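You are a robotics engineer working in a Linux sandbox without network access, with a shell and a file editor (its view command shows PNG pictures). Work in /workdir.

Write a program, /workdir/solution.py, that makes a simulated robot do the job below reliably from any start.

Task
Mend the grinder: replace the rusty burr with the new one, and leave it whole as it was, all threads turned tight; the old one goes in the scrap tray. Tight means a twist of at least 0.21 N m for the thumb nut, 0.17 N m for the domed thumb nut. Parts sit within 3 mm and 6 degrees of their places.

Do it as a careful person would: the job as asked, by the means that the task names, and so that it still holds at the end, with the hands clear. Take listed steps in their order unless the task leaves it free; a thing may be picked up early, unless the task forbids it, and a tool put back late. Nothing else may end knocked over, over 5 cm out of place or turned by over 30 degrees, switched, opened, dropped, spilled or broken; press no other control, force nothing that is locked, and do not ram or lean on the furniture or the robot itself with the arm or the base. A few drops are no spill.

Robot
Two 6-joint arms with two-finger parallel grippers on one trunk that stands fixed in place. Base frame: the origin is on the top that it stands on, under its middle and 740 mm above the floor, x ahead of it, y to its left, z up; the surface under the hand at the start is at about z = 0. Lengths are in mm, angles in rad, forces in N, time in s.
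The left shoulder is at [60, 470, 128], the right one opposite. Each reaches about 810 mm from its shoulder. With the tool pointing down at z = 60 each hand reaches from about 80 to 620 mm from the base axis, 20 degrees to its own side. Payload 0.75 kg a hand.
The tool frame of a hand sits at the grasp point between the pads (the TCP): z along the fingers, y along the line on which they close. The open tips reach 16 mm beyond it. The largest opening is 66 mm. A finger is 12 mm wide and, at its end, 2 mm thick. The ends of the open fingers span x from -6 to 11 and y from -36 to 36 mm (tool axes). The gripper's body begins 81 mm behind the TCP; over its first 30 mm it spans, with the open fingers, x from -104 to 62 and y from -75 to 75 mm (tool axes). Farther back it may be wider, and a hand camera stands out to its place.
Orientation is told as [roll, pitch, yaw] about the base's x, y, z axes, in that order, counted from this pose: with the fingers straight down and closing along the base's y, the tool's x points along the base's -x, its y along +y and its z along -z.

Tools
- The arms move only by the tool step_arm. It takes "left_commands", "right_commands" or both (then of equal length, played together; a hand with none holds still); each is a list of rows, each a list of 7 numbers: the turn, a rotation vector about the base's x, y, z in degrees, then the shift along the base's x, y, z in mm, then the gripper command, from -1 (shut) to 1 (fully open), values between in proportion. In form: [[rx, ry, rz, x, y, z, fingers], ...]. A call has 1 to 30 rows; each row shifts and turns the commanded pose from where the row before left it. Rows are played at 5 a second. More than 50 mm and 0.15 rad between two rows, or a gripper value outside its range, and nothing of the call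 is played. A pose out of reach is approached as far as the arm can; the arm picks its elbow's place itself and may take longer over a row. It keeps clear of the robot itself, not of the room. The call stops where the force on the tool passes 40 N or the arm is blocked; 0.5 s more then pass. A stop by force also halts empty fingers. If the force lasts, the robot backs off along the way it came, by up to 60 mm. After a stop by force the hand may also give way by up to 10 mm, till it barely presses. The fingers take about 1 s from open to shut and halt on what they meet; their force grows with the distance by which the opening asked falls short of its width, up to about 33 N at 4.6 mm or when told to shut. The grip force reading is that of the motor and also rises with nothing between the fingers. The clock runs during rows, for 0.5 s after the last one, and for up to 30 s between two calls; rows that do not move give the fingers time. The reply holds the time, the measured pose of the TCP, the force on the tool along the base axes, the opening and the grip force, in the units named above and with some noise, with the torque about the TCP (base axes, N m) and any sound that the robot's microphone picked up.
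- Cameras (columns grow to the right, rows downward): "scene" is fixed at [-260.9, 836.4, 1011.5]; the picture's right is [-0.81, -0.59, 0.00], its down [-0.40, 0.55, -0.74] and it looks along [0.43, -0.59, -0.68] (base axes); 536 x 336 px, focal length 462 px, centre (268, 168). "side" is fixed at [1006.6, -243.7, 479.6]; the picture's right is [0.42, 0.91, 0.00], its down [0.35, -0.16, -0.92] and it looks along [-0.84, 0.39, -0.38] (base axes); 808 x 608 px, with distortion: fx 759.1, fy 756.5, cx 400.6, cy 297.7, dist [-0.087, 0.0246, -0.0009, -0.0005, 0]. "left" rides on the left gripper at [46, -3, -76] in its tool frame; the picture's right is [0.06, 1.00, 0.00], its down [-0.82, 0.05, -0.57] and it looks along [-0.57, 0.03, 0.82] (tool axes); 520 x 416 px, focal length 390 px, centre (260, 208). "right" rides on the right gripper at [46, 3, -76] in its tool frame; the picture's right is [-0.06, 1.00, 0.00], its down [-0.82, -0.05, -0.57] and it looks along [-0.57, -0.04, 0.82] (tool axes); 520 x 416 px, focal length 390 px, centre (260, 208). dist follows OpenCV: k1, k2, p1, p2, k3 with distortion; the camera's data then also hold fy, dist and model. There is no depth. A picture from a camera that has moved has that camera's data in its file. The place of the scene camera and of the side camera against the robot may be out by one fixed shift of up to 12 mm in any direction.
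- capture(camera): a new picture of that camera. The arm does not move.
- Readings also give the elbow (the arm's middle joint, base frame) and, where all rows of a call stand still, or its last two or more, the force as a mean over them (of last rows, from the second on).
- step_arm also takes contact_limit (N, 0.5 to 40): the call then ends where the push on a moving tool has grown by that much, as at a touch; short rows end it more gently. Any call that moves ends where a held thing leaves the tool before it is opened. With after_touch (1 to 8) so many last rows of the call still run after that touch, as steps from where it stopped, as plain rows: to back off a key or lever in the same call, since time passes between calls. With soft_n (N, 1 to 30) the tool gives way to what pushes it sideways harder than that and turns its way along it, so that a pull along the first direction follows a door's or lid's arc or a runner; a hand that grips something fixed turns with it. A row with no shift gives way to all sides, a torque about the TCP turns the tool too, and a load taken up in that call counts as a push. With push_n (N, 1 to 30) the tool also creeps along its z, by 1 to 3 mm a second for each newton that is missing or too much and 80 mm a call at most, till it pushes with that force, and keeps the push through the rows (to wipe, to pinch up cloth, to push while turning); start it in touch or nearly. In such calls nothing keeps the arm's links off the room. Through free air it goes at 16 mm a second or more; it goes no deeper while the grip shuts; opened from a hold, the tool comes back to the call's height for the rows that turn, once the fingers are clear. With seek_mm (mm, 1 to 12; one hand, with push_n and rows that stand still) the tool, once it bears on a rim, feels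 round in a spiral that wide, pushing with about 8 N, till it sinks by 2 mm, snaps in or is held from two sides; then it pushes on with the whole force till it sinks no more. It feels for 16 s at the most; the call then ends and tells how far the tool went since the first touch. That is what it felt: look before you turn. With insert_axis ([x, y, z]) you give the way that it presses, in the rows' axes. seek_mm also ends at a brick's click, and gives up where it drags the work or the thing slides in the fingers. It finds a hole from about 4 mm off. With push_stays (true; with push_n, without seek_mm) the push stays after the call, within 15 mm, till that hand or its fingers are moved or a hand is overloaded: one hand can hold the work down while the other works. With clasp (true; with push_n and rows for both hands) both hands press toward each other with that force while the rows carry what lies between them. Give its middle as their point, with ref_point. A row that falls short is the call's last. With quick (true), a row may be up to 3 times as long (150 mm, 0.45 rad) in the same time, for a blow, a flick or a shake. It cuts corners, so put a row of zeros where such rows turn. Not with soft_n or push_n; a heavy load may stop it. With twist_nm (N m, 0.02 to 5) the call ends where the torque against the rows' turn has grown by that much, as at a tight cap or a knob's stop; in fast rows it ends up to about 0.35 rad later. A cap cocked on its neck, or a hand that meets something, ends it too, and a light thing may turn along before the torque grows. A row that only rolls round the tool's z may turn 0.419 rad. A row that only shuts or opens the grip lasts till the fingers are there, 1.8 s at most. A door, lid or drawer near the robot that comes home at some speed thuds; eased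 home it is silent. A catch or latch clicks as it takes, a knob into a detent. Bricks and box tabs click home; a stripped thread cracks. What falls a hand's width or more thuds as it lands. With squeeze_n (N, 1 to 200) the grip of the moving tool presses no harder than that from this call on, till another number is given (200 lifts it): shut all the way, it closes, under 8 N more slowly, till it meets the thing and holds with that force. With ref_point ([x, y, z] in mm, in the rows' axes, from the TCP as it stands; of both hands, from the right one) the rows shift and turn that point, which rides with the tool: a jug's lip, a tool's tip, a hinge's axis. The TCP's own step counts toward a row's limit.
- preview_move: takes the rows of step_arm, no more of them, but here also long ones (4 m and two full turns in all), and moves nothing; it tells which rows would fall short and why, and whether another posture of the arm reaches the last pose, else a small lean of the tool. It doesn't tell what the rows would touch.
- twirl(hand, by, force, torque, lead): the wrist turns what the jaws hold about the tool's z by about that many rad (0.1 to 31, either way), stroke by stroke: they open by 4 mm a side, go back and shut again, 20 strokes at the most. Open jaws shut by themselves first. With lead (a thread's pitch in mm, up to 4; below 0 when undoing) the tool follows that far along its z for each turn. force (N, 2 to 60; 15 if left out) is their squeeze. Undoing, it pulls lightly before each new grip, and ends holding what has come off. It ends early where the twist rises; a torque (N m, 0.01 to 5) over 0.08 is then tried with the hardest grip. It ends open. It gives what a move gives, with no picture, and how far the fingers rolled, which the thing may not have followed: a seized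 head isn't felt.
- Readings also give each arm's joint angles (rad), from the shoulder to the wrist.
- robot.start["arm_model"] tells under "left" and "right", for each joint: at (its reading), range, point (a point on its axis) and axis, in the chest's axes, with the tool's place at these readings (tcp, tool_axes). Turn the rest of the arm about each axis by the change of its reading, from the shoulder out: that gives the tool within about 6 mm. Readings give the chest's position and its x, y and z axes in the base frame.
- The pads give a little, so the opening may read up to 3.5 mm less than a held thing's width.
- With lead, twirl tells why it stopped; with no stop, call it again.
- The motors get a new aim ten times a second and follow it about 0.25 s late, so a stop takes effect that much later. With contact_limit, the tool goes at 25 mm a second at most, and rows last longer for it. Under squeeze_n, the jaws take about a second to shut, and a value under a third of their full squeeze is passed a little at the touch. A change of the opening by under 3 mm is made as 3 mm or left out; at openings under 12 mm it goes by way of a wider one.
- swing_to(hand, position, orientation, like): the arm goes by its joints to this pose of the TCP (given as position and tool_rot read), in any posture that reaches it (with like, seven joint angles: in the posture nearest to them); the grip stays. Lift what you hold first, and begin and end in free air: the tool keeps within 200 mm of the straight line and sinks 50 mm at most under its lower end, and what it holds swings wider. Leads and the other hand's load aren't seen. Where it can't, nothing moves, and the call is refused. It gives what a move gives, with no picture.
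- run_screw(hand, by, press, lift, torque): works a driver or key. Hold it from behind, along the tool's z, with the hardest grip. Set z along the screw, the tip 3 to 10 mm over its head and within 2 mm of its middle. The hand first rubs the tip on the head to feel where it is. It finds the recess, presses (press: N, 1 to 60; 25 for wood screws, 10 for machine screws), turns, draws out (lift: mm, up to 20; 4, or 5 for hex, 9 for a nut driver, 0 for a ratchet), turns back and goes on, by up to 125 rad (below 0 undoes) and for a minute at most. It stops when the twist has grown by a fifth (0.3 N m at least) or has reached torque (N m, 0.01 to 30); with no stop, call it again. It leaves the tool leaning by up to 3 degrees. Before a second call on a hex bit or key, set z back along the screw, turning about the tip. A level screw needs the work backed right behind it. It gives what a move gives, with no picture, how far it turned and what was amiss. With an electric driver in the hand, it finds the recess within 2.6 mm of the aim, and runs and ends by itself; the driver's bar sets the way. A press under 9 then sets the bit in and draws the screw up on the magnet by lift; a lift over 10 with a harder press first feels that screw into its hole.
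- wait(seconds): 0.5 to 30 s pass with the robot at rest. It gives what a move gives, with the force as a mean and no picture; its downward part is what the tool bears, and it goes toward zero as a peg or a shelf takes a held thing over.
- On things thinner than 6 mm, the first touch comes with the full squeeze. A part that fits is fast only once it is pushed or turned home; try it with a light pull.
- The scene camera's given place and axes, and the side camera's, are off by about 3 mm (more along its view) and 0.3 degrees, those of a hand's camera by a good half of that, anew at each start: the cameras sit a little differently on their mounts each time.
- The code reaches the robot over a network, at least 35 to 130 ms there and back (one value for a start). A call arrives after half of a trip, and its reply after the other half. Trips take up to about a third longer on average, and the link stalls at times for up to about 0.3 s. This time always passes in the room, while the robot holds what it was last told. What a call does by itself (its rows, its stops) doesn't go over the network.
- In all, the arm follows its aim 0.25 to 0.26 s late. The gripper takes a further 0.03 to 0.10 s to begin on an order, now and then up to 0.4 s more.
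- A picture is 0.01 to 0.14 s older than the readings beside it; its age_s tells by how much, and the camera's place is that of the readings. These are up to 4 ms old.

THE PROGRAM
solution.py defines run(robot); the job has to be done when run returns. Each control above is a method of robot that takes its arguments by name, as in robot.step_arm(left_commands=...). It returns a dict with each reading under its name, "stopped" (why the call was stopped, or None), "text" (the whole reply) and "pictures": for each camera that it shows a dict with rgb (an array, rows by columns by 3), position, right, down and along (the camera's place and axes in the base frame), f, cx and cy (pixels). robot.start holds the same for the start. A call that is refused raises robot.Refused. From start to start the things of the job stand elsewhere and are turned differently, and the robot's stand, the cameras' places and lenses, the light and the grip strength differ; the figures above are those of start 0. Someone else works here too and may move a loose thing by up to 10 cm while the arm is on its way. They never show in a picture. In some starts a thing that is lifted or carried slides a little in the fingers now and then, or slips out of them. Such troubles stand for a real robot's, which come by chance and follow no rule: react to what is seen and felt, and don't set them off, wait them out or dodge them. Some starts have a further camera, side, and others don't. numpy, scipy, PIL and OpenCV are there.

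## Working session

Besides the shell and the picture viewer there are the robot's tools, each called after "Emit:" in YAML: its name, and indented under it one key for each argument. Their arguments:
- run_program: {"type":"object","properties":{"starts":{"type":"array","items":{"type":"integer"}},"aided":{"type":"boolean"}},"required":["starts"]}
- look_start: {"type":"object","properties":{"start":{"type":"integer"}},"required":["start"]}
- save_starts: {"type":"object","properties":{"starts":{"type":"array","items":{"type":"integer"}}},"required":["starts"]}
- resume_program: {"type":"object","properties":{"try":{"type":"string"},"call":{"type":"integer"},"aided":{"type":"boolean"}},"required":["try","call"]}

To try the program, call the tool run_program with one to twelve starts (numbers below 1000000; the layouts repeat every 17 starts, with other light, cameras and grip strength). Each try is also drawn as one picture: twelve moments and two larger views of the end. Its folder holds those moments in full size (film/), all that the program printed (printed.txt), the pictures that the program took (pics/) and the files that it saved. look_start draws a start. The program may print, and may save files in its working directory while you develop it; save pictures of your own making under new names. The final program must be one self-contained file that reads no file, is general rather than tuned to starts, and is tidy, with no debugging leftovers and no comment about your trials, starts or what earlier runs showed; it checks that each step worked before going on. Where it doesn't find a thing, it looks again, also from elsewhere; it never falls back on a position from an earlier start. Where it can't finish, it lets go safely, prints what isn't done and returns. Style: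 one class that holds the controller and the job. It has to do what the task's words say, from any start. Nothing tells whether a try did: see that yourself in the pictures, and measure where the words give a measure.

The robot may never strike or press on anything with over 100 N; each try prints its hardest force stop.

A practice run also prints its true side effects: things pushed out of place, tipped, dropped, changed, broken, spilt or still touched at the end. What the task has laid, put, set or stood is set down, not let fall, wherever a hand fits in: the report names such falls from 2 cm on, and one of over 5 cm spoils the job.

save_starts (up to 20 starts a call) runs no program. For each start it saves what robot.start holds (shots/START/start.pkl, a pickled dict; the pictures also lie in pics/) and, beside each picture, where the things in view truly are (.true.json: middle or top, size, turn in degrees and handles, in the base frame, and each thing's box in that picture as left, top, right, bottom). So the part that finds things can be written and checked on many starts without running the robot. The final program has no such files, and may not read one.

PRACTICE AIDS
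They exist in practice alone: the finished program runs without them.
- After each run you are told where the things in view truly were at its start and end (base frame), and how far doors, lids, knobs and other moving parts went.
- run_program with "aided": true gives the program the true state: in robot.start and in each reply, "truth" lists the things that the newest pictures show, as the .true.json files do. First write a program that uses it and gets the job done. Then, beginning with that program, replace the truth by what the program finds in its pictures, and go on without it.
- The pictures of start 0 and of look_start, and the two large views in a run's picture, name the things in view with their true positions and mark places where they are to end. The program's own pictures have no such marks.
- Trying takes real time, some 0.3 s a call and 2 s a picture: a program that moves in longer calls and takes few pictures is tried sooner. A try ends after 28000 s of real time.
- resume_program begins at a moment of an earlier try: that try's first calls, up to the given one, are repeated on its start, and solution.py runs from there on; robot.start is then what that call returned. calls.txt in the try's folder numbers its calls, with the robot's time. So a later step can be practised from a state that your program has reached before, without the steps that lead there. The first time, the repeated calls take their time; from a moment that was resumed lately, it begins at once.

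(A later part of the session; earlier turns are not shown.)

```bash
cd /workdir && cat p6_see.py p7_find.py
```

```text
    # ------------------------------------------------------------------------ the model of the scene

    def add(self, name, shape):
        size = len(self.covariance)
        self.covariance = np.pad(self.covariance, (0, 6))
        self.things[name] = Record(slot=slice(size, size + 6), shape=shape, on=None, pose=frame(), known=False)

    def enter(self, name, on, pose, doubt):
        """Start afresh with a thing, from its pose relative to what it is on."""
        thing = self.things[name]
        thing.on, thing.pose, thing.known = on, pose, True
        self.covariance[thing.slot], self.covariance[:, thing.slot] = 0, 0
        self.doubt(name, doubt)

    def doubt(self, name, more):
        """Add to the uncertainty of a thing, in the axes of what it is on."""
        slot = self.things[name].slot
        self.covariance[slot, slot] += more

    def hand_over(self, name, to, doubt):
        """From now on the thing moves with another (or with nothing)."""
        self.enter(name, to, inverse(self.where(to)) @ self.where(name), doubt)

    def forget(self, name):
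        self.hand_over(name, None, spread())
        for member in self.family(name):
            self.things[member].known = False

    def where(self, name):
        """The true pose of a thing in the base frame."""
        if name is None:
            return frame()
        if name in HANDS:
            return nudged(self.reading(name), self.arm_error(name, self.reply[name + "_position"]))
        return self.where(self.things[name].on) @ self.things[name].pose

    def middle(self, name):
        return carry(self.where(name), self.things[name].shape.middle)

    def basis(self, name):
        """The axes in which the filter counts a thing's errors."""
        if name in HANDS:
            return self.arm_axes(name, self.reply[name + "_position"])
        return self.where(self.things[name].on)[:3, :3]

    def chain(self, name):
        """A thing, what it is on, what that is on, and so on."""
        return [] if name is None else [name] + self.chain(self.things[name].on)

    def family(self, name):
        """A thing and all that is on it."""
        return [member for member in self.things if name in self.chain(member)]

    def known(self):
        return [name for name, thing in self.things.items() if thing.known and thing.shape.edges]

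    def held(self, hand):
        return next((name for name in PARTS if self.things[name].on == hand), None)

    def poses(self):
        return {name: thing.pose for name, thing in self.things.items()}

    def correct(self, poses, change):
        for name, thing in self.things.items():
            thing.pose = nudged(poses[name], change[thing.slot])

    # ------------------------------------------------------------------------ seeing

    def photograph(self, hand):
        """Take a picture; whatever may have shifted since the last one becomes less certain."""
        arm, now = self.arms[hand], self.reading(hand)
        travel = gap(arm.last_look, now)
        drift = min(0.25 + 0.012 * np.linalg.norm(travel[:3]) + 0.4 * np.linalg.norm(travel[3:]), 2.5)
        self.doubt(hand, spread(drift, drift, 0.06 + 0.15 * drift, 0.1 + 0.3 * drift))
        for name in self.known():
            if self.things[name].on is None:
                self.doubt(name, spread(0.2, 0, 0, 0.04 if name == "board" else 0.15))
            elif self.things[name].on == hand:
                self.doubt(name, slip(self.things[name].pose, min(drift, 1.2)))
        arm.last_look = now
        return self.as_view(hand, self.robot.capture(camera=hand)["pictures"][hand])

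    def as_view(self, hand, picture):
        view = develop(picture)
        view.hand, view.opening = hand, self.width(hand)
        camera, view.fingers = self.things[hand + " camera"].pose, np.zeros(view.rgb.shape[:2], np.uint8)
        edges = finger_edges(view.opening)
        for finger in (edges[:3], edges[3:]):
            tips = project(view, camera, [end for edge in finger for end in edge[2:4]])
            far = [tips[i] + 700 * unit(tips[i + 1] - tips[i]) for i in (0, 4)]
            cv2.fillConvexPoly(view.fingers, cv2.convexHull(np.vstack([tips, far]).astype(np.int32)), 1)
        view.fingers = cv2.dilate(view.fingers, np.ones((11, 11), np.uint8))
        return view

    def in_sight(self, view, points, border=3, past=()):
        """Which points are in the picture, and hidden by neither the fingers nor a known thing."""
        camera = self.where(view.hand + " camera")
        eye, pixels = camera[:3, 3], project(view, camera, points)
        sight = ((points - eye) @ camera[:3, 2] > 20) & (pixels > border).all(1) & (pixels < view.size - 1 - border).all(1)
        if view.hand + " fingers" in past or not sight.any():
            return sight
        points, pixels = points[sight], pixels[sight].astype(int)
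        _, y, z = carry(inverse(self.where(view.hand)), points).T
        between = (z < FINGER_TIP) & (np.abs(y) < view.opening / 2 + 0.1 * np.minimum(FINGER_TIP - z, 40) - 0.5)
        blocked, rays = (view.fingers[pixels[:, 1], pixels[:, 0]] > 0) & ~between, unit(points - eye)
        for name in {*self.known(), *past}:
            shape, pose = self.things[name].shape, self.where(name)
            towards = carry(pose, shape.middle) - eye
            if (rays @ towards).max() ** 2 > towards @ towards - shape.size ** 2:
                blocked |= hidden(shape.solids, carry(inverse(pose), points), carry(inverse(pose), eye))
        sight[sight] = ~blocked
        return sight

    def edges_in(self, view, names, spacing=4.5):
        """The points of these things' edges that the model expects to be visible."""
        camera, rows = self.where(view.hand + " camera"), []
        for index, name in enumerate(names):
            pose = self.where(name)
            eye = carry(inverse(pose), camera[:3, 3])
            for edge in self.things[name].shape.edges:
                points, along, outward = trace(edge, eye, spacing * max(np.linalg.norm(eye), 80) / view.f)
                rows.append((carry(pose, points), along @ pose[:3, :3].T, outward @ pose[:3, :3].T,
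                             np.full(len(points), edge[1]), np.full(len(points), index)))
        columns = [np.concatenate(column) for column in zip(*rows)]
        sight = self.in_sight(view, columns[0], past=names)
        points, along, outward, contrast, owner = (column[sight] for column in columns)
        pixels = project(view, camera, points)
        normals = unit(project(view, camera, points + 0.1 * along) - pixels)[:, ::-1] * (1, -1)
        normals *= np.copysign(1, ((project(view, camera, points + 0.1 * outward) - pixels) * normals).sum(1))[:, None]
        return Record(points=points, pixels=pixels, normals=normals, contrast=contrast, owner=owner)

    def sensitivity(self, view, names, seen, directions):
        """How far each point moves in the picture, along its direction, with every unknown."""
        camera = self.where(view.hand + " camera")
        local = carry(inverse(camera), seen.points)
        slope = np.c_[directions, -(directions * local[:, :2]).sum(1) / local[:, 2]] * view.f / local[:, 2:]
        slope = slope @ camera[:3, :3].T
        jacobian = np.zeros((len(local), len(self.covariance)))
        movers = [(seen.owner == i, name, 1) for i, name in enumerate(names)]
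        for rows, name, sign in movers + [(np.ones(len(local), bool), view.hand + " camera", -1)]:
            for link in self.chain(name) if rows.any() else ():
                axes, lever = self.basis(link), seen.points[rows] - self.where(link)[:3, 3]
                jacobian[rows, self.things[link].slot] += sign * np.c_[slope[rows] @ axes, np.cross(lever, slope[rows]) @ axes]
        return jacobian

    def first_guess(self, view, names, reach):
        """The likeliest change of the unknowns that slides these things onto their edges."""
        seen = self.edges_in(view, names)
        if len(seen.points) < 12:
            return None
        shift, _ = slide(view, seen, reach)
        jacobian = np.array([self.sensitivity(view, names, seen, np.tile(axis, (len(seen.points), 1))).mean(0) for axis in np.eye(2)])
        return self.covariance @ jacobian.T @ np.linalg.solve(jacobian @ self.covariance @ jacobian.T + np.eye(2), shift)

    def fit(self, view, names, change=None, widest=12.0):
        """Fit the things' edges to the picture and update the filter; notes in the view how well each fits."""
        size, before = len(self.covariance), self.poses()
        change = np.zeros(size) if change is None else change
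        for share, least in ((1.3, 2.5), (1.0, 2.5), (0.7, 2), (0.45, 2), (0.3, 1.5), (0.15, 1.2), (0, 1), (0, 1)):
            self.correct(before, change)
            seen = self.edges_in(view, names)
            if len(seen.points) < 6:
                self.correct(before, 0 * change)
                return
            jacobian = self.sensitivity(view, names, seen, seen.normals)
            expected = np.sqrt(np.maximum(((jacobian @ self.covariance) * jacobian).sum(1), 0))
            width = np.maximum(share * np.minimum(expected, widest), least)
            offsets, strength = crossings(view, seen, int(2.5 * width.max()) + 1)
            votes = strength * np.exp(-0.5 * (offsets / width[:, None]) ** 2)
            total = votes.sum(1)
            residual = (votes * offsets).sum(1) / (total + 1e-9)
            weighted = jacobian.T * total / (total + 0.15) / (1.5 + width) ** 2
            information = weighted @ jacobian
            gain = np.linalg.solve(np.eye(size) + self.covariance @ information, self.covariance)
            change = gain @ (weighted @ residual + information @ change)
        self.correct(before, change)
        self.covariance = (gain + gain.T) / 2
        view.hits.update({name: np.minimum(2 * total[seen.owner == i], 1) for i, name in enumerate(names)})

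    def find_fingers(self, hand):
        """Learn from the fingers in the first picture how the camera sits on the hand."""
        view, names = self.as_view(hand, self.robot.start["pictures"][hand]), [hand + " fingers"]
        self.fit(view, names, self.first_guess(view, names, 24), widest=6)

    def look(self, hand, *watched):
        """Take a picture and bring the model up to date, following watched things that have moved a little."""
        view, names = self.photograph(hand), self.known()
        if not names:
            return view
        before, covariance, slot = self.poses(), self.covariance, self.things[hand].slot
        if covariance[slot, slot][3, 3] > np.radians(1.2) ** 2:
            self.fit(view, names, self.first_guess(view, names, 56), widest=8)
            return view
        self.fit(view, names)
        strayed = [name for name in dict.fromkeys(("body", self.held(hand), *watched))
                   if name in names and missing(view, name, 0.7 if name == self.held(hand) else 0.5)]
        if strayed:
            self.correct(before, np.zeros(len(covariance)))
            self.covariance = covariance
            for name in strayed:
                self.follow(view, name)
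            self.fit(view, names)
        return view

    def follow(self, view, name):
        """Find a thing again close to where it was."""
        thing, pose, tool = self.things[name], self.where(name), self.where(view.hand)
        if thing.on in HANDS:
            swings = [0] if PARTS[name].tight else np.radians(np.arange(-42, 43, 6))
            poses = [swung(frame(place=slid * tool[:3, 2]) @ pose, angle * tool[:3, 1], carry(tool, PAD * UP))
                     for slid, angle in product((-4, 0, 4, 8), swings)]
        else:
            poses = [swung(pose, angle * UP, self.middle(name))
                     for angle in np.radians(np.arange(-15, 16, 3) if thing.shape.period else [0])]
        stayed, moved = self.match(view, name, [pose], 4), self.match(view, name, poses, 10 if thing.on in HANDS else WIDEST_SLIDE)
        if moved and moved[0].score > max(LIKELY, stayed[0].score + 0.08 if stayed else 0):
            thing.pose = inverse(self.where(thing.on)) @ moved[0].pose
            self.doubt(name, slip(thing.pose, 2) + spread(1) if thing.on in HANDS else spread(3, 0, 0, 3))

    def match(self, view, name, poses, reach):
        """Slide a thing level from each pose to where it lies best on the picture's edges; best first."""
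        thing, camera, found = self.things[name], self.where(view.hand + " camera"), []
        kept, eye = thing.pose, camera[:3, 3]
        for pose in poses:
            thing.pose = inverse(self.where(thing.on)) @ pose
            seen = self.edges_in(view, self.family(name), 6)
            if len(seen.points) >= 10:
                shift, total = slide(view, seen, reach)
                anchor = seen.points.mean(0)
                ray = camera[:3, :3] @ np.append((project(view, camera, anchor) + shift - view.centre) / view.f, 1)
                way = eye + ray * (anchor[2] - eye[2]) / ray[2] - anchor
                found.append(Record(score=total / (len(seen.points) + 8), pose=frame(place=way) @ pose))
        thing.pose = kept
        return sorted(found, key=lambda guess: -guess.score)

    # ------------------------------------------------------------------------ finding things

    def inside_board(self, places):
        """How far these places lie within the board's edge."""
        if not self.things["board"].known:
            return np.zeros(np.shape(places)[:-1])
        return (BOARD_HALF - np.abs(carry(inverse(self.where("board")), places)[..., :2])).min(-1)

    def ground(self, places, beyond=0.0):
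        return np.where(self.inside_board(places) > -3, BOARD_TOP, beyond)

    def seat(self, name):
        return self.where("body") @ PARTS[name].seat

    def above_seat(self, name):
        return self.where(name)[2, 3] - self.seat(name)[2, 3]

    def pin_height(self, name):
        return PARTS[name].pin_top - PARTS[name].seat[2, 3]

    def on_pin(self, name):
        """Whether a part is on the shaft or on its stud, at whatever height."""
        pose = self.where(name)
        return (apart(pose[:3, 3], self.seat(name)[:3, 3]) < 0.22 * PARTS[name].shape.width and tilt_of(pose) < 0.35
                and -4 < self.above_seat(name) < self.pin_height(name) + 2)

    def view_of(self, spot, distance, side=0.0, hand=None):
        """Look at a spot from about this far, turned so much to one side; with the nearer hand if none is given."""
        hand, cloud = hand or self.nearer_hand(spot), self.obstacles()
        for more, turned in product((0, 40, 80, 130), (side, side / 2, 0, 0.8, -0.8, 2.3, -2.3)):
            back = frame(TOOL_DOWN, (46 - 0.36 * (distance + more), 0, 0.93 * (distance + more) - 76))
            pose = self.within_reach(hand, upright(*spot, self.azimuth(hand, spot) + turned) @ back, spot)
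            if self.strain(hand, pose) < np.inf and self.can_pass(hand, pose, cloud):
                self.travel(hand, pose, None if self.held(hand) else FULL_OPENING)
                return self.look(hand)
        return None

    def hiding_places(self, name):
        """Spots on the board and the table, and for a dropped part on the grinder, close enough to miss nothing."""
        spots = np.array(list(product(np.arange(140, 501, 60), np.arange(-420, 541, 60), [LID_TOP])))
        if name != "body":
            spots[:, 2] = self.ground(spots)
        if name in self.handled:
            tops = [(x, y, 0) for x, y in product((-60, 0, 60), (-30, 30))] + [(0, 0, 20), (0, 0, 40), (0, 0, 62)]
            spots = np.vstack([carry(self.where("body"), tops + [(x, 0, 24) for x in STUDS]), spots])
        return spots

    def guesses(self, name, spots, fine=False):
        """Poses to try: each way that a thing can lie, at each of the spots."""
        shape, poses, step = self.things[name].shape, [], np.radians(5 if fine else 10)
        if name == "body":
            half = np.pi if self.things["crank"].on == "body" else np.pi / 2
            return [upright(*spot, yaw_of(self.where(name)) + angle) for spot in spots for angle in np.arange(-half, half, step)]
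        rests = shape.rests if name in self.handled else shape.rests[:1]
        if fine and name in PARTS and not shape.period:
            rests = tipped(0, 15, 30, 50, 70, 90, 110, 135, 160, 180)[:6 if shape is SHAPES["nut"] else None]
        for rest in rests:
            lying = frame(place=-carry(rest, shape.middle) * (1, 1, 0) - (carry(rest, shape.cloud)[:, 2].min() - 0.3) * UP) @ rest
            if shape.period:
                yaws = np.arange(0, shape.period, step)
            else:
                yaws = [0] if abs(rest[2, 2]) > 0.99 else np.arange(0, 2 * np.pi, np.radians(22.5 if fine else 36))
            poses += [upright(*spot, yaw) @ lying for spot in spots for yaw in yaws]
        return poses

    def can_lie(self, name, pose):
        """Whether there is room for a thing at this pose, and something under it."""
        shape = self.things[name].shape
        points, middle = carry(pose, shape.cloud), carry(pose, shape.middle)
        for other in set(self.known()) - set(self.family(name)):
            if (distance_to(self.things[other].shape.solids, carry(inverse(self.where(other)), points)) < -1).mean() > 0.2:
                return False
        if name in PARTS and points[:, 2].min() > 45:
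            return (np.abs(carry(inverse(self.where("body")), middle)[:2]) < (92, 64)).all()
        return 100 < middle[0] < 530

    def likely_poses(self, view, name, spots, fine=False):
        """Where a thing could be near these spots, going by the edges that no known thing accounts for; best first."""
        for u, v in self.edges_in(view, self.known(), 2).pixels if self.known() else ():
            cv2.circle(view.unexplained, (round(u), round(v)), 2, 0, -1)
        view.maps = {}
        found = self.match(view, name, self.guesses(name, spots, fine), 44)
        found = self.match(view, name, [guess.pose for guess in found[:60]], 6)
        return [guess for guess in found if guess.score > LIKELY and self.can_lie(name, guess.pose)]

    def search(self, name, around, within=np.inf, sides=(0, 1.1, -1.1)):
        """Look for a thing, nearest to a place first and then from other sides; returns whether it is found."""
        self.forget(name)
        for side in sides:
            spots, refuted = self.hiding_places(name), []
            spots = spots[np.argsort(apart(spots, around))][np.sort(apart(spots, around)) < within]
            while len(spots):
                view, covered, found = self.view_of(spots[0], 320, side), np.zeros(len(spots), bool), []
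                if view:
                    eye = self.where(view.hand + " camera")[:3, 3]
                    covered = self.in_sight(view, spots + 12 * UP, 30) & (np.linalg.norm(spots - eye, axis=1) < 450)
                    found = self.likely_poses(view, name, spots[covered])
                covered[0] = True
                spots, most = spots[~covered], len(refuted) + 3
                for guess in found:
                    middle = carry(guess.pose, self.things[name].shape.middle)
                    if (side or guess.score > LIKELY + 0.07) and len(refuted) < most and all(apart(middle, at) > 30 for at in refuted):
                        if self.examine(name, guess.pose):
                            return True
                        refuted.append(middle)
        return False

    def examine(self, name, pose):
        """Look at a guess closely from three sides; if it holds, the thing is known from then on."""
        shape = self.things[name].shape
        middle, distance = carry(pose, shape.middle), 160 + shape.size
        view = self.view_of(middle, distance)
        foot = np.append(middle[:2], carry(pose, shape.cloud)[:, 2].min() - 0.3 if name in PARTS else pose[2, 3])
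        found = self.likely_poses(view, name, [foot], fine=True) if view else []
        if not found:
            return False
        self.enter(name, None, found[0].pose, spread(4, 5, 9, 6) if name in PARTS else spread(4, 0, 0, 4))
        for member in self.family(name):
            self.things[member].known = True
        self.fit(view, self.family(name), widest=6)
        views = [view] + [self.view_of(self.middle(name), distance, side) for side in (0.9, -0.9)]
        hits = np.concatenate([view.hits.get(member, ()) for view in views if view for member in self.family(name)])
        if hits.sum() < 0.55 * (len(hits) + 10) or not self.can_lie(name, self.where(name)):
            self.forget(name)
            return False
        if name in PARTS:
            self.bed_down(name)
        return True

    def bed_down(self, name):
        """A part that seems to stand on the board or the table, or to be on its pin, is taken to."""
        pose = self.where(name)
        if self.on_pin(name):
            self.hand_over(name, "body", spread(1, 1.5, 3, 2))
        elif tilt_of(pose) < 0.17 and abs(pose[2, 3] - self.ground(pose[:3, 3])) < 5:
            self.enter(name, None, upright(*pose[:2, 3], self.ground(pose[:3, 3]), yaw_of(pose)), spread(1.5, 0.3, 0.7, 2))

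    def locate(self, name, around=None):
        """See to it that the place of a thing is known."""
        if not self.things[name].known and not self.search(name, self.middle(name) if around is None else around):
            raise Setback(f"can't find the {name}")

    def find_board(self):
        """Find the board by the rim at one of its ends."""
        poses = [upright(x, y, BOARD_TOP, yaw) for x, y, yaw in
                 product((280, 330, 380), range(-150, 201, 50), np.radians(np.arange(-96, -83, 1.5)))]
        for y, side in product((400, -340), (0.7, -0.3)):
            view = self.view_of(np.array([330.0, y, BOARD_TOP]), 380, side * np.sign(y))
            found = self.match(view, "board", [guess.pose for guess in self.match(view, "board", poses, 36)[:20]], 8)
            if found:
                self.enter("board", None, found[0].pose, spread(6, 0, 0, 1.5))
                self.fit(view, ["board"])
                slot = self.things["board"].slot
                if support(view, "board") > 0.6 and self.covariance[slot, slot].diagonal()[:2].max() < 5.5 ** 2:
                    return
                self.forget("board")
        raise Setback("can't find the board")
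```

```bash
cd /workdir && cat p8_plan.py p3_models.py p1_geom.py
```

```text
    # ------------------------------------------------------------------------ keeping clear

    def obstacles(self, *but):
        """Points all over the known things that no hand holds."""
        names = [name for name in self.known() if name not in but and self.things[name].on not in HANDS]
        return np.vstack([MAST] + [carry(self.where(name), self.things[name].shape.cloud) for name in names])

    def headroom(self, points, beyond=0.0):
        """How far the points stay above the ground, and in front of the leaflet that leans behind the board."""
        behind = self.where("board")[0, 3] + BOARD_HALF[1] + 10 if self.things["board"].known else 480
        return min((points[:, 2] - self.ground(points, beyond)).min(), (behind + 0.4 * points[:, 2] - points[:, 0]).min())

    def has_room(self, tool, cloud, least, most, margin, above=0.5, beyond=0.0):
        """Whether the hand, at openings from least to most, keeps a margin from the points and stays above the ground."""
        tips = [(x, side * (most / 2 + 2), FINGER_TIP) for x, side in product((-1.9, 8.2), (-1, 1))]
        return (self.headroom(carry(tool, np.vstack([tips, PALM_POINTS])), beyond) > above
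                and distance_to_hand(carry(inverse(tool), cloud), least, most).min() > margin)

    def can_pass(self, hand, tool, cloud):
        """Whether the hand and its load may travel through this pose; unknown ground is given a wide berth."""
        name = self.held(hand)
        if name:
            pose, shape = tool @ self.things[name].pose, self.things[name].shape
            if min(self.headroom(carry(pose, shape.cloud)), distance_to(shape.solids, carry(inverse(pose), cloud)).min()) < 24:
                return False
        beyond = 110 if abs(tool[1, 3]) > 300 else BOARD_TOP
        return (self.has_room(tool, cloud, 0, self.things[name].shape.width if name else FULL_OPENING, 16, 20, beyond)
                and (self.things["body"].known or tool[2, 3] > 225))

    def fly(self, hand, goal, opening=None):
        """Go to a true pose: up as far as the things on the way ask, across, and down."""
        start, cloud, floor = self.where(hand), self.obstacles(), 0
        way = np.array([start] + self.path(hand, start, goal, 25, 0.125))
        for pose in way:
            height = max(floor, pose[2, 3])
            while height < 400 and not self.can_pass(hand, self.within_reach(hand, raised(pose, height - pose[2, 3])), cloud):
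                floor = height = height + 8
        way = [self.within_reach(hand, pose) for pose in raised(way, np.maximum(floor - way[:, 2, 3], 0))]
        # The tool trails its aim, so the aim waits at each corner.
        rise, descent = (2 * (floor > pose[2, 3]) for pose in (start, goal))
        self.move(hand, *way[:1] * rise, *way, *way[-1:] * descent, goal, pace=30, opening=opening)

    def go_home(self, hand):
        if not self.arms[hand].idle:
            self.fly(hand, frame(TOOL_DOWN, self.arms[hand].shoulder * (1, 0.92, 0) + (220, 0, 290)))
            self.arms[hand].idle = True

    def travel(self, hand, goal, opening=None):
        """Go to a true pose, with the other hand out of the way."""
        self.go_home(self.other(hand))
        self.fly(hand, goal, opening)

    # ------------------------------------------------------------------------ choosing grips and places

    def rise(self, name):
        """How far a part has to go straight up to be free."""
        return self.pin_height(name) + 5 - self.above_seat(name) if self.on_pin(name) else 20

    def grips(self, name):
        """Tool poses, in a part's own frame, at which the pads can close on it."""
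        part, pose = PARTS[name], self.where(name)
        spins = np.arange(4) * np.pi / 2 if name == "crank" else np.arange(24) * np.pi / 12 + bearing(pose[2])
        spins = np.array([upright(0, 0, 0, spin) for spin in spins if abs(pose[2, :3] @ heading(spin + np.pi / 2)) < 0.26])
        hold = frame(TOOL_DOWN) @ frame(place=(0 if part.tight else -3, 0, -PAD))
        leans = np.array([raised(pitched(-lean), part.shape.pad + 4.6 * abs(np.sin(lean)) * np.cos(lean)) @ hold
                          for lean in np.radians(np.arange(-180, 180, 5))])
        return (spins.reshape(-1, 1, 4, 4) @ leans).reshape(-1, 4, 4)

    def corridor(self, hand, tools, rise):
        """The strain of taking these tool poses and going straight up from them."""
        return np.maximum(self.strain(hand, tools), self.strain(hand, raised(tools, rise)))

    def can_grip(self, name, pose, grip, rise, cloud, margin, above=0.5):
        """Whether the hand has room to open round a part at this pose, and to go up from it."""
        shape = PARTS[name].shape
        return (distance_to_hand(carry(inverse(grip), shape.cloud), shape.opening, shape.opening).min() > 0.5
                and all(self.has_room(raised(pose @ grip, up), cloud, shape.width, shape.opening, margin, above)
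                        for up in (0, rise / 3, rise)))

    def its_seat(self, name):
        """A target: poses for the part with a price for each, and what else a placing there has to meet."""
        part = PARTS[name]
        places = [self.seat(name) @ upright(0, 0, 0, yaw) for yaw in np.arange(0, 6.2, part.shape.period or np.pi / 12)]
        return Record(places=np.array(places), price=np.zeros(len(places)), rise=self.pin_height(name) + (2 if part.tight else 5),
                      tilt=0, lean=0.1 if part.tight else 0.46, margin=0.5, spacing=None, on="body")

    def the_tray(self):
        places = [self.where("tray") @ upright(0, 0, TRAY_FLOOR, yaw) for yaw in np.arange(24) * np.pi / 12]
        return Record(places=np.array(places), price=np.zeros(24), rise=30, tilt=0, lean=0.6, margin=2, spacing=None, on="tray")

    def aside(self, name, tilt=0, toward=None):
        """Free places on the board: near the grinder, or handy for the arm that is to go on toward a place."""
        spots = carry(self.where("board"), list(product(range(-350, 351, 20), range(-110, 111, 20), [0])))
        taken = cKDTree(np.vstack([self.obstacles(name), *self.keep_off])[:, :2])
        from_grinder = apart(spots, self.where("body")[:3, 3])
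        free = (taken.query(spots[:, :2])[0] > PARTS[name].shape.width / 2 + 30) & (from_grinder > 135)
        spots, price = spots[free], from_grinder[free] / 80
        if toward is not None:
            price += (np.maximum(apart(spots, self.arms[self.nearer_hand(toward)].shoulder) - 530, 0) / 20) ** 2
        places = np.array([upright(*spot) for spot in spots])[:, None] @ [upright(0, 0, 0, yaw) for yaw in np.arange(12) * np.pi / 6]
        return Record(places=places.reshape(-1, 4, 4), price=np.repeat(price, 12), rise=30, tilt=tilt, lean=np.pi,
                      margin=10, spacing=26, on=None)

    def placement(self, hand, name, grip, target, cloud, limit=np.inf):
        """The easiest pose at the target for a part in this grip, with its cost, if one costs less than the limit."""
        shape, poses, lean = PARTS[name].shape, target.places, np.pi - tilt_of(grip)
        if lean > target.lean:
            return None
        if target.tilt:
            spin = yaw_of(grip)
            lying = pitched(np.copysign(target.tilt, grip[:3, 2] @ heading(spin))) @ upright(0, 0, 0, -spin)
            poses = poses @ raised(lying, -carry(lying, shape.cloud)[:, 2].min())
        costs = self.corridor(hand, poses @ grip, target.rise) + target.price
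        for i in np.argsort(costs)[:300]:
            if costs[i] >= limit:
                break
            if target.spacing and (self.inside_board(carry(poses[i], shape.cloud)).min() < 16 or distance_to(
                    shape.solids, carry(inverse(poses[i]), np.vstack([cloud, *self.keep_off]))).min() < target.spacing):
                continue
            if self.can_grip(name, poses[i], grip, target.rise, cloud, target.margin, -3):
                return Record(pose=poses[i], cost=costs[i])
        return None

    def plan(self, name, target):
        """The hand and the grip that bring a part from where it lies to a target most easily, if any do."""
        pose, grips, rise, cloud = self.where(name), self.grips(name), self.rise(name), self.obstacles(name)
        options = [(cost, hand, grip) for hand in HANDS for cost, grip in zip(self.corridor(hand, pose @ grips, rise), grips)]
        best, plan, placings = np.inf, None, 0
        for cost, hand, grip in sorted(options, key=lambda option: option[0]):
            if cost + target.price.min() >= best or placings > (8 if target.spacing else 200):
                break
            if self.can_grip(name, pose, grip, rise, cloud, 0.5):
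                cost += 0 if self.on_pin(name) or self.can_grip(name, pose, grip, rise, cloud, 5) else 3
                found = self.placement(hand, name, grip, target, cloud, best - cost)
                if found:
                    best, plan = cost + found.cost, (hand, grip)
                placings += plan is not None
        return plan

# ---------------------------------------------------------------------------- the things of the job

BOARD_TOP = 12.0
BOARD_HALF = np.array([400.0, 155.0])
TRAY_FLOOR = 4.0
LID_TOP = 90.0
STUDS = (-64.0, 64.0)
THREAD_PITCH = 1.0
THREAD_LENGTH = 6.0
MOST_TURNS = 10
MAST = surface([drum(50, 0, 70, x=60), drum(25, 70, 600, x=60)], 15)


def tipped(*degrees):
    return tuple(pitched(angle) for angle in np.radians(degrees))


# A part also has: its width between the pads, the opening to approach it with, and the height
# above its foot at which the pads take it.
SHAPES = {
    "board": make_shape(rectangle(390, 145.3, 0, WARM, side=-1), period=np.pi),
    "peg": make_shape([outline([(0, 0), (5.7, 0), (5.7, 7), (4.9, 8), (0, 8)], WARM)], [drum(5.2, 0, 7)]),
    "tray": make_shape(
        rectangle(55, 45, 20, WARM),
        [block(3, 44, 0, 18, x=x) for x in (-51, 51)] + [block(54, 3, 0, 18, y=y) for y in (-41, 41)], np.pi),
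    "body": make_shape(
        skylines(rectangle(83.6, 55.6, -1)) + rectangle(78, 50, -75, WARM) + rectangle(3.9, 3.9, 75)
        + [outline([(0, 0), (32, 0), (32, 3), (28, 3)], COLD), outline([(6, 0), (6, 62)]),
           outline([(3, 76), (3, 82), (1.9, 83.2), (0, 83.2)])]
        + [outline([(0, 0), (7.8, 0), (7.8, 20), (3, 20)], DARK, x) for x in STUDS]
        + [outline([(3, 20), (3, 30), (2, 31), (0, 31)], LIGHT, x) for x in STUDS],
        [block(82, 54, -8, -1.5), block(77, 49, -78, -1.5), block(89, 59, -78, -76),
         drum(5.8, 0, 63.5), block(3.5, 3.5, 63, 74.5), drum(2.7, 75, 82)]
        + [drum(radius, 0, top, x) for x in STUDS for radius, top in ((7.4, 19.5), (2.7, 29.7))], 2 * np.pi),
    "burr": make_shape(
        [outline([(0, 0), (16.9, 0), (16.9, 8), (10.45, 26), (0, 26)]), circle(-6.6, 26, LIGHT), circle(-6.6, 0, LIGHT)],
        [drum(16, 0.3, 8), drum(12.5, 8, 17), drum(9.7, 17, 25.6)], rests=tipped(0, 30, 110, 180),
        width=32.5, opening=42, pad=6.3),
    "ring": make_shape(
        [outline([(0, 0), (26.8, 0), (26.8, 19.4), (0, 19.4)]), circle(-13.5, 20), circle(-20, 0)],
        [drum(26.3, 0.3, 19)], rests=tipped(0, 90, 180), width=52.8, opening=66, pad=12),
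    "hopper": make_shape(
        [circle(29.05, 40), circle(-26.7, 40, LIGHT), circle(10.6, 40, LIGHT), circle(-6.6, 40, LIGHT), circle(-18, 0)]
        + rectangle(76.7, 13.2, 4, WARM) + rectangle(76.7, 13.2, 0, WARM)[::2] + [circle(-3.6, 4, ANY, x) for x in STUDS],
        [drum(28, 0.3, 39.5), block(76, 12.7, 0.3, 3.6)], np.pi,
        rests=(frame(), frame(turn((np.pi / 2, 0, 0))), pitched(np.pi)), width=56.5, opening=66, pad=32),
    "nut": make_shape(
        [outline([(0, 0), (13.8, 0), (13.8, 17), (0, 17)]), circle(-3, 17, LIGHT), circle(-3, 0, LIGHT)],
        [drum(13.5, 0.3, 16.6)], rests=tipped(0, 90), width=26.3, opening=37, pad=11.5, grip_lever=0.0105),
    "crank": make_shape(
        [edge for z in (0, 12) for edge in rectangle(10.6, 10.6, z) + rectangle(4.6, 4.6, z, side=-1)]
        + [line((side * 6.4, -11, 5.8), (side * 6.4, -75, 5.8), (side, 0, 0)) for side in (-1, 1)]
        + [outline([(5, 14), (9.9, 17), (10.9, 24), (10.6, 31), (7.1, 35), (0, 36)], WARM, y=-70.2)],
        [block(10.3, 10.3, 0.3, 11.6), block(6, 33, 0.5, 5.3, y=-43), drum(9.5, 17, 32, y=-70), drum(5, 5, 35.5, y=-70)],
        2 * np.pi, rests=(frame(), *tipped(90, -90), frame(turn((2.8, 0, 0)))), width=20.7, opening=36, pad=6.5),
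    "cap": make_shape(
        [outline([(0, 0), (12.5, 0), (12.7, 9), (12.3, 13.5), (10, 17.8), (5.6, 20.7), (0, 21.5)]), circle(-3, 0, LIGHT)],
        [drum(12, 0.3, 13), drum(9.3, 13, 17.5), drum(4, 17.5, 20.5)], rests=tipped(0, 90, 180),
        width=24, opening=34, pad=8, grip_lever=0.014),
}


def make_part(shape, seat, pin_top, ledges=(), tight=None):
    """A part of the grinder. Its seat and the top of the pin that it goes over are counted from the
    middle of the lid, the ledges on which it can catch from its seat; a nut is tight at the given twist."""
    return Record(shape=SHAPES[shape], seat=frame(place=seat), pin_top=pin_top, ledges=ledges, tight=tight,
                  seated=min([4, *(0.6 * ledge for ledge in ledges)]))


PARTS = {
    "rusty burr": make_part("burr", (0, 0, 0), 83),
    "new burr": make_part("burr", (0, 0, 0), 83, (75, 64)),
    "ring": make_part("ring", (0, 0, 0), 83, (3,)),
    "hopper": make_part("hopper", (0, 0, 20), 83, (23, 12)),
    "first nut": make_part("nut", (STUDS[0], 0, 24), 31, tight=0.21),
    "second nut": make_part("nut", (STUDS[1], 0, 24), 31, tight=0.21),
    "crank": make_part("crank", (0, 0, 64), 83, (11,)),
    "domed nut": make_part("cap", (0, 0, 76), 83, tight=0.17),
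}
ABOVE_THE_BURR = ("ring", "hopper", "first nut", "second nut", "crank", "domed nut")


"""Mend the grinder: take it apart, swap the rusty burr for the new one, and put it together.

The arms' readings are only roughly true, so the hand cameras do the measuring: the edges of a
3-D model of every thing are fitted to each picture, and one Kalman filter keeps the poses of
the things, the error of each arm and the mount of each camera. Lengths are in mm, angles in rad.
"""
from functools import partial
from itertools import product
from types import SimpleNamespace as Record

import cv2
import numpy as np
from scipy.spatial import cKDTree
from scipy.spatial.transform import Rotation

# ---------------------------------------------------------------------------- poses

UP = np.array([0.0, 0.0, 1.0])
TOOL_DOWN = np.diag([-1.0, 1.0, -1.0])


def turn(vector):
    return Rotation.from_rotvec(vector).as_matrix()


def turn_of(matrix):
    return Rotation.from_matrix(matrix).as_rotvec()


def frame(axes=np.eye(3), place=(0, 0, 0)):
    pose = np.eye(4)
    pose[:3, :3], pose[:3, 3] = axes, place
    return pose


def upright(x, y, z, yaw=0.0):
    return frame(turn(yaw * UP), (x, y, z))


def inverse(pose):
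    return frame(pose[:3, :3].T, -pose[:3, :3].T @ pose[:3, 3])


def carry(pose, points):
    return np.asarray(points, float) @ pose[:3, :3].T + pose[:3, 3]


def raised(poses, by):
    poses = np.array(poses)
    poses[..., 2, 3] += by
    return poses


def pitched(angle):
    return frame(turn((0, angle, 0)))


def swung(pose, vector, about):
    """The pose turned by a rotation vector about a point."""
    return frame(turn(vector), about - turn(vector) @ about) @ pose


def nudged(pose, step):
    """The pose moved by a six-vector: a shift, and a turn about its own origin."""
    return frame(turn(step[3:]) @ pose[:3, :3], pose[:3, 3] + step[:3])


def gap(pose, goal):
    """The six-vector that nudges a pose into the goal."""
    return np.r_[goal[:3, 3] - pose[:3, 3], turn_of(goal[:3, :3] @ pose[:3, :3].T)]


def unit(vectors):
    vectors = np.asarray(vectors, float)
    return vectors / np.maximum(np.linalg.norm(vectors, axis=-1, keepdims=True), 1e-9)


def wrap(angle, period=2 * np.pi):
    return (angle + period / 2) % period - period / 2


def bearing(vector):
    return np.arctan2(vector[1], vector[0])


def heading(angle):
    return np.array([np.cos(angle), np.sin(angle), 0.0])


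def yaw_of(pose):
    return np.arctan2(-pose[..., 0, 1], pose[..., 1, 1])


def tilt_of(pose):
    return np.arccos(np.clip(pose[2, 2], -1, 1))


def apart(a, b):
    """Level distance between places."""
    return np.linalg.norm(np.asarray(a)[..., :2] - np.asarray(b)[..., :2], axis=-1)


def spread(xy=0.0, z=0.0, tilt=0.0, yaw=0.0):
    """Covariance of a pose from its standard deviations in mm and degrees."""
    return np.diag(np.r_[xy, xy, z, np.radians([tilt, tilt, yaw])] ** 2)
```

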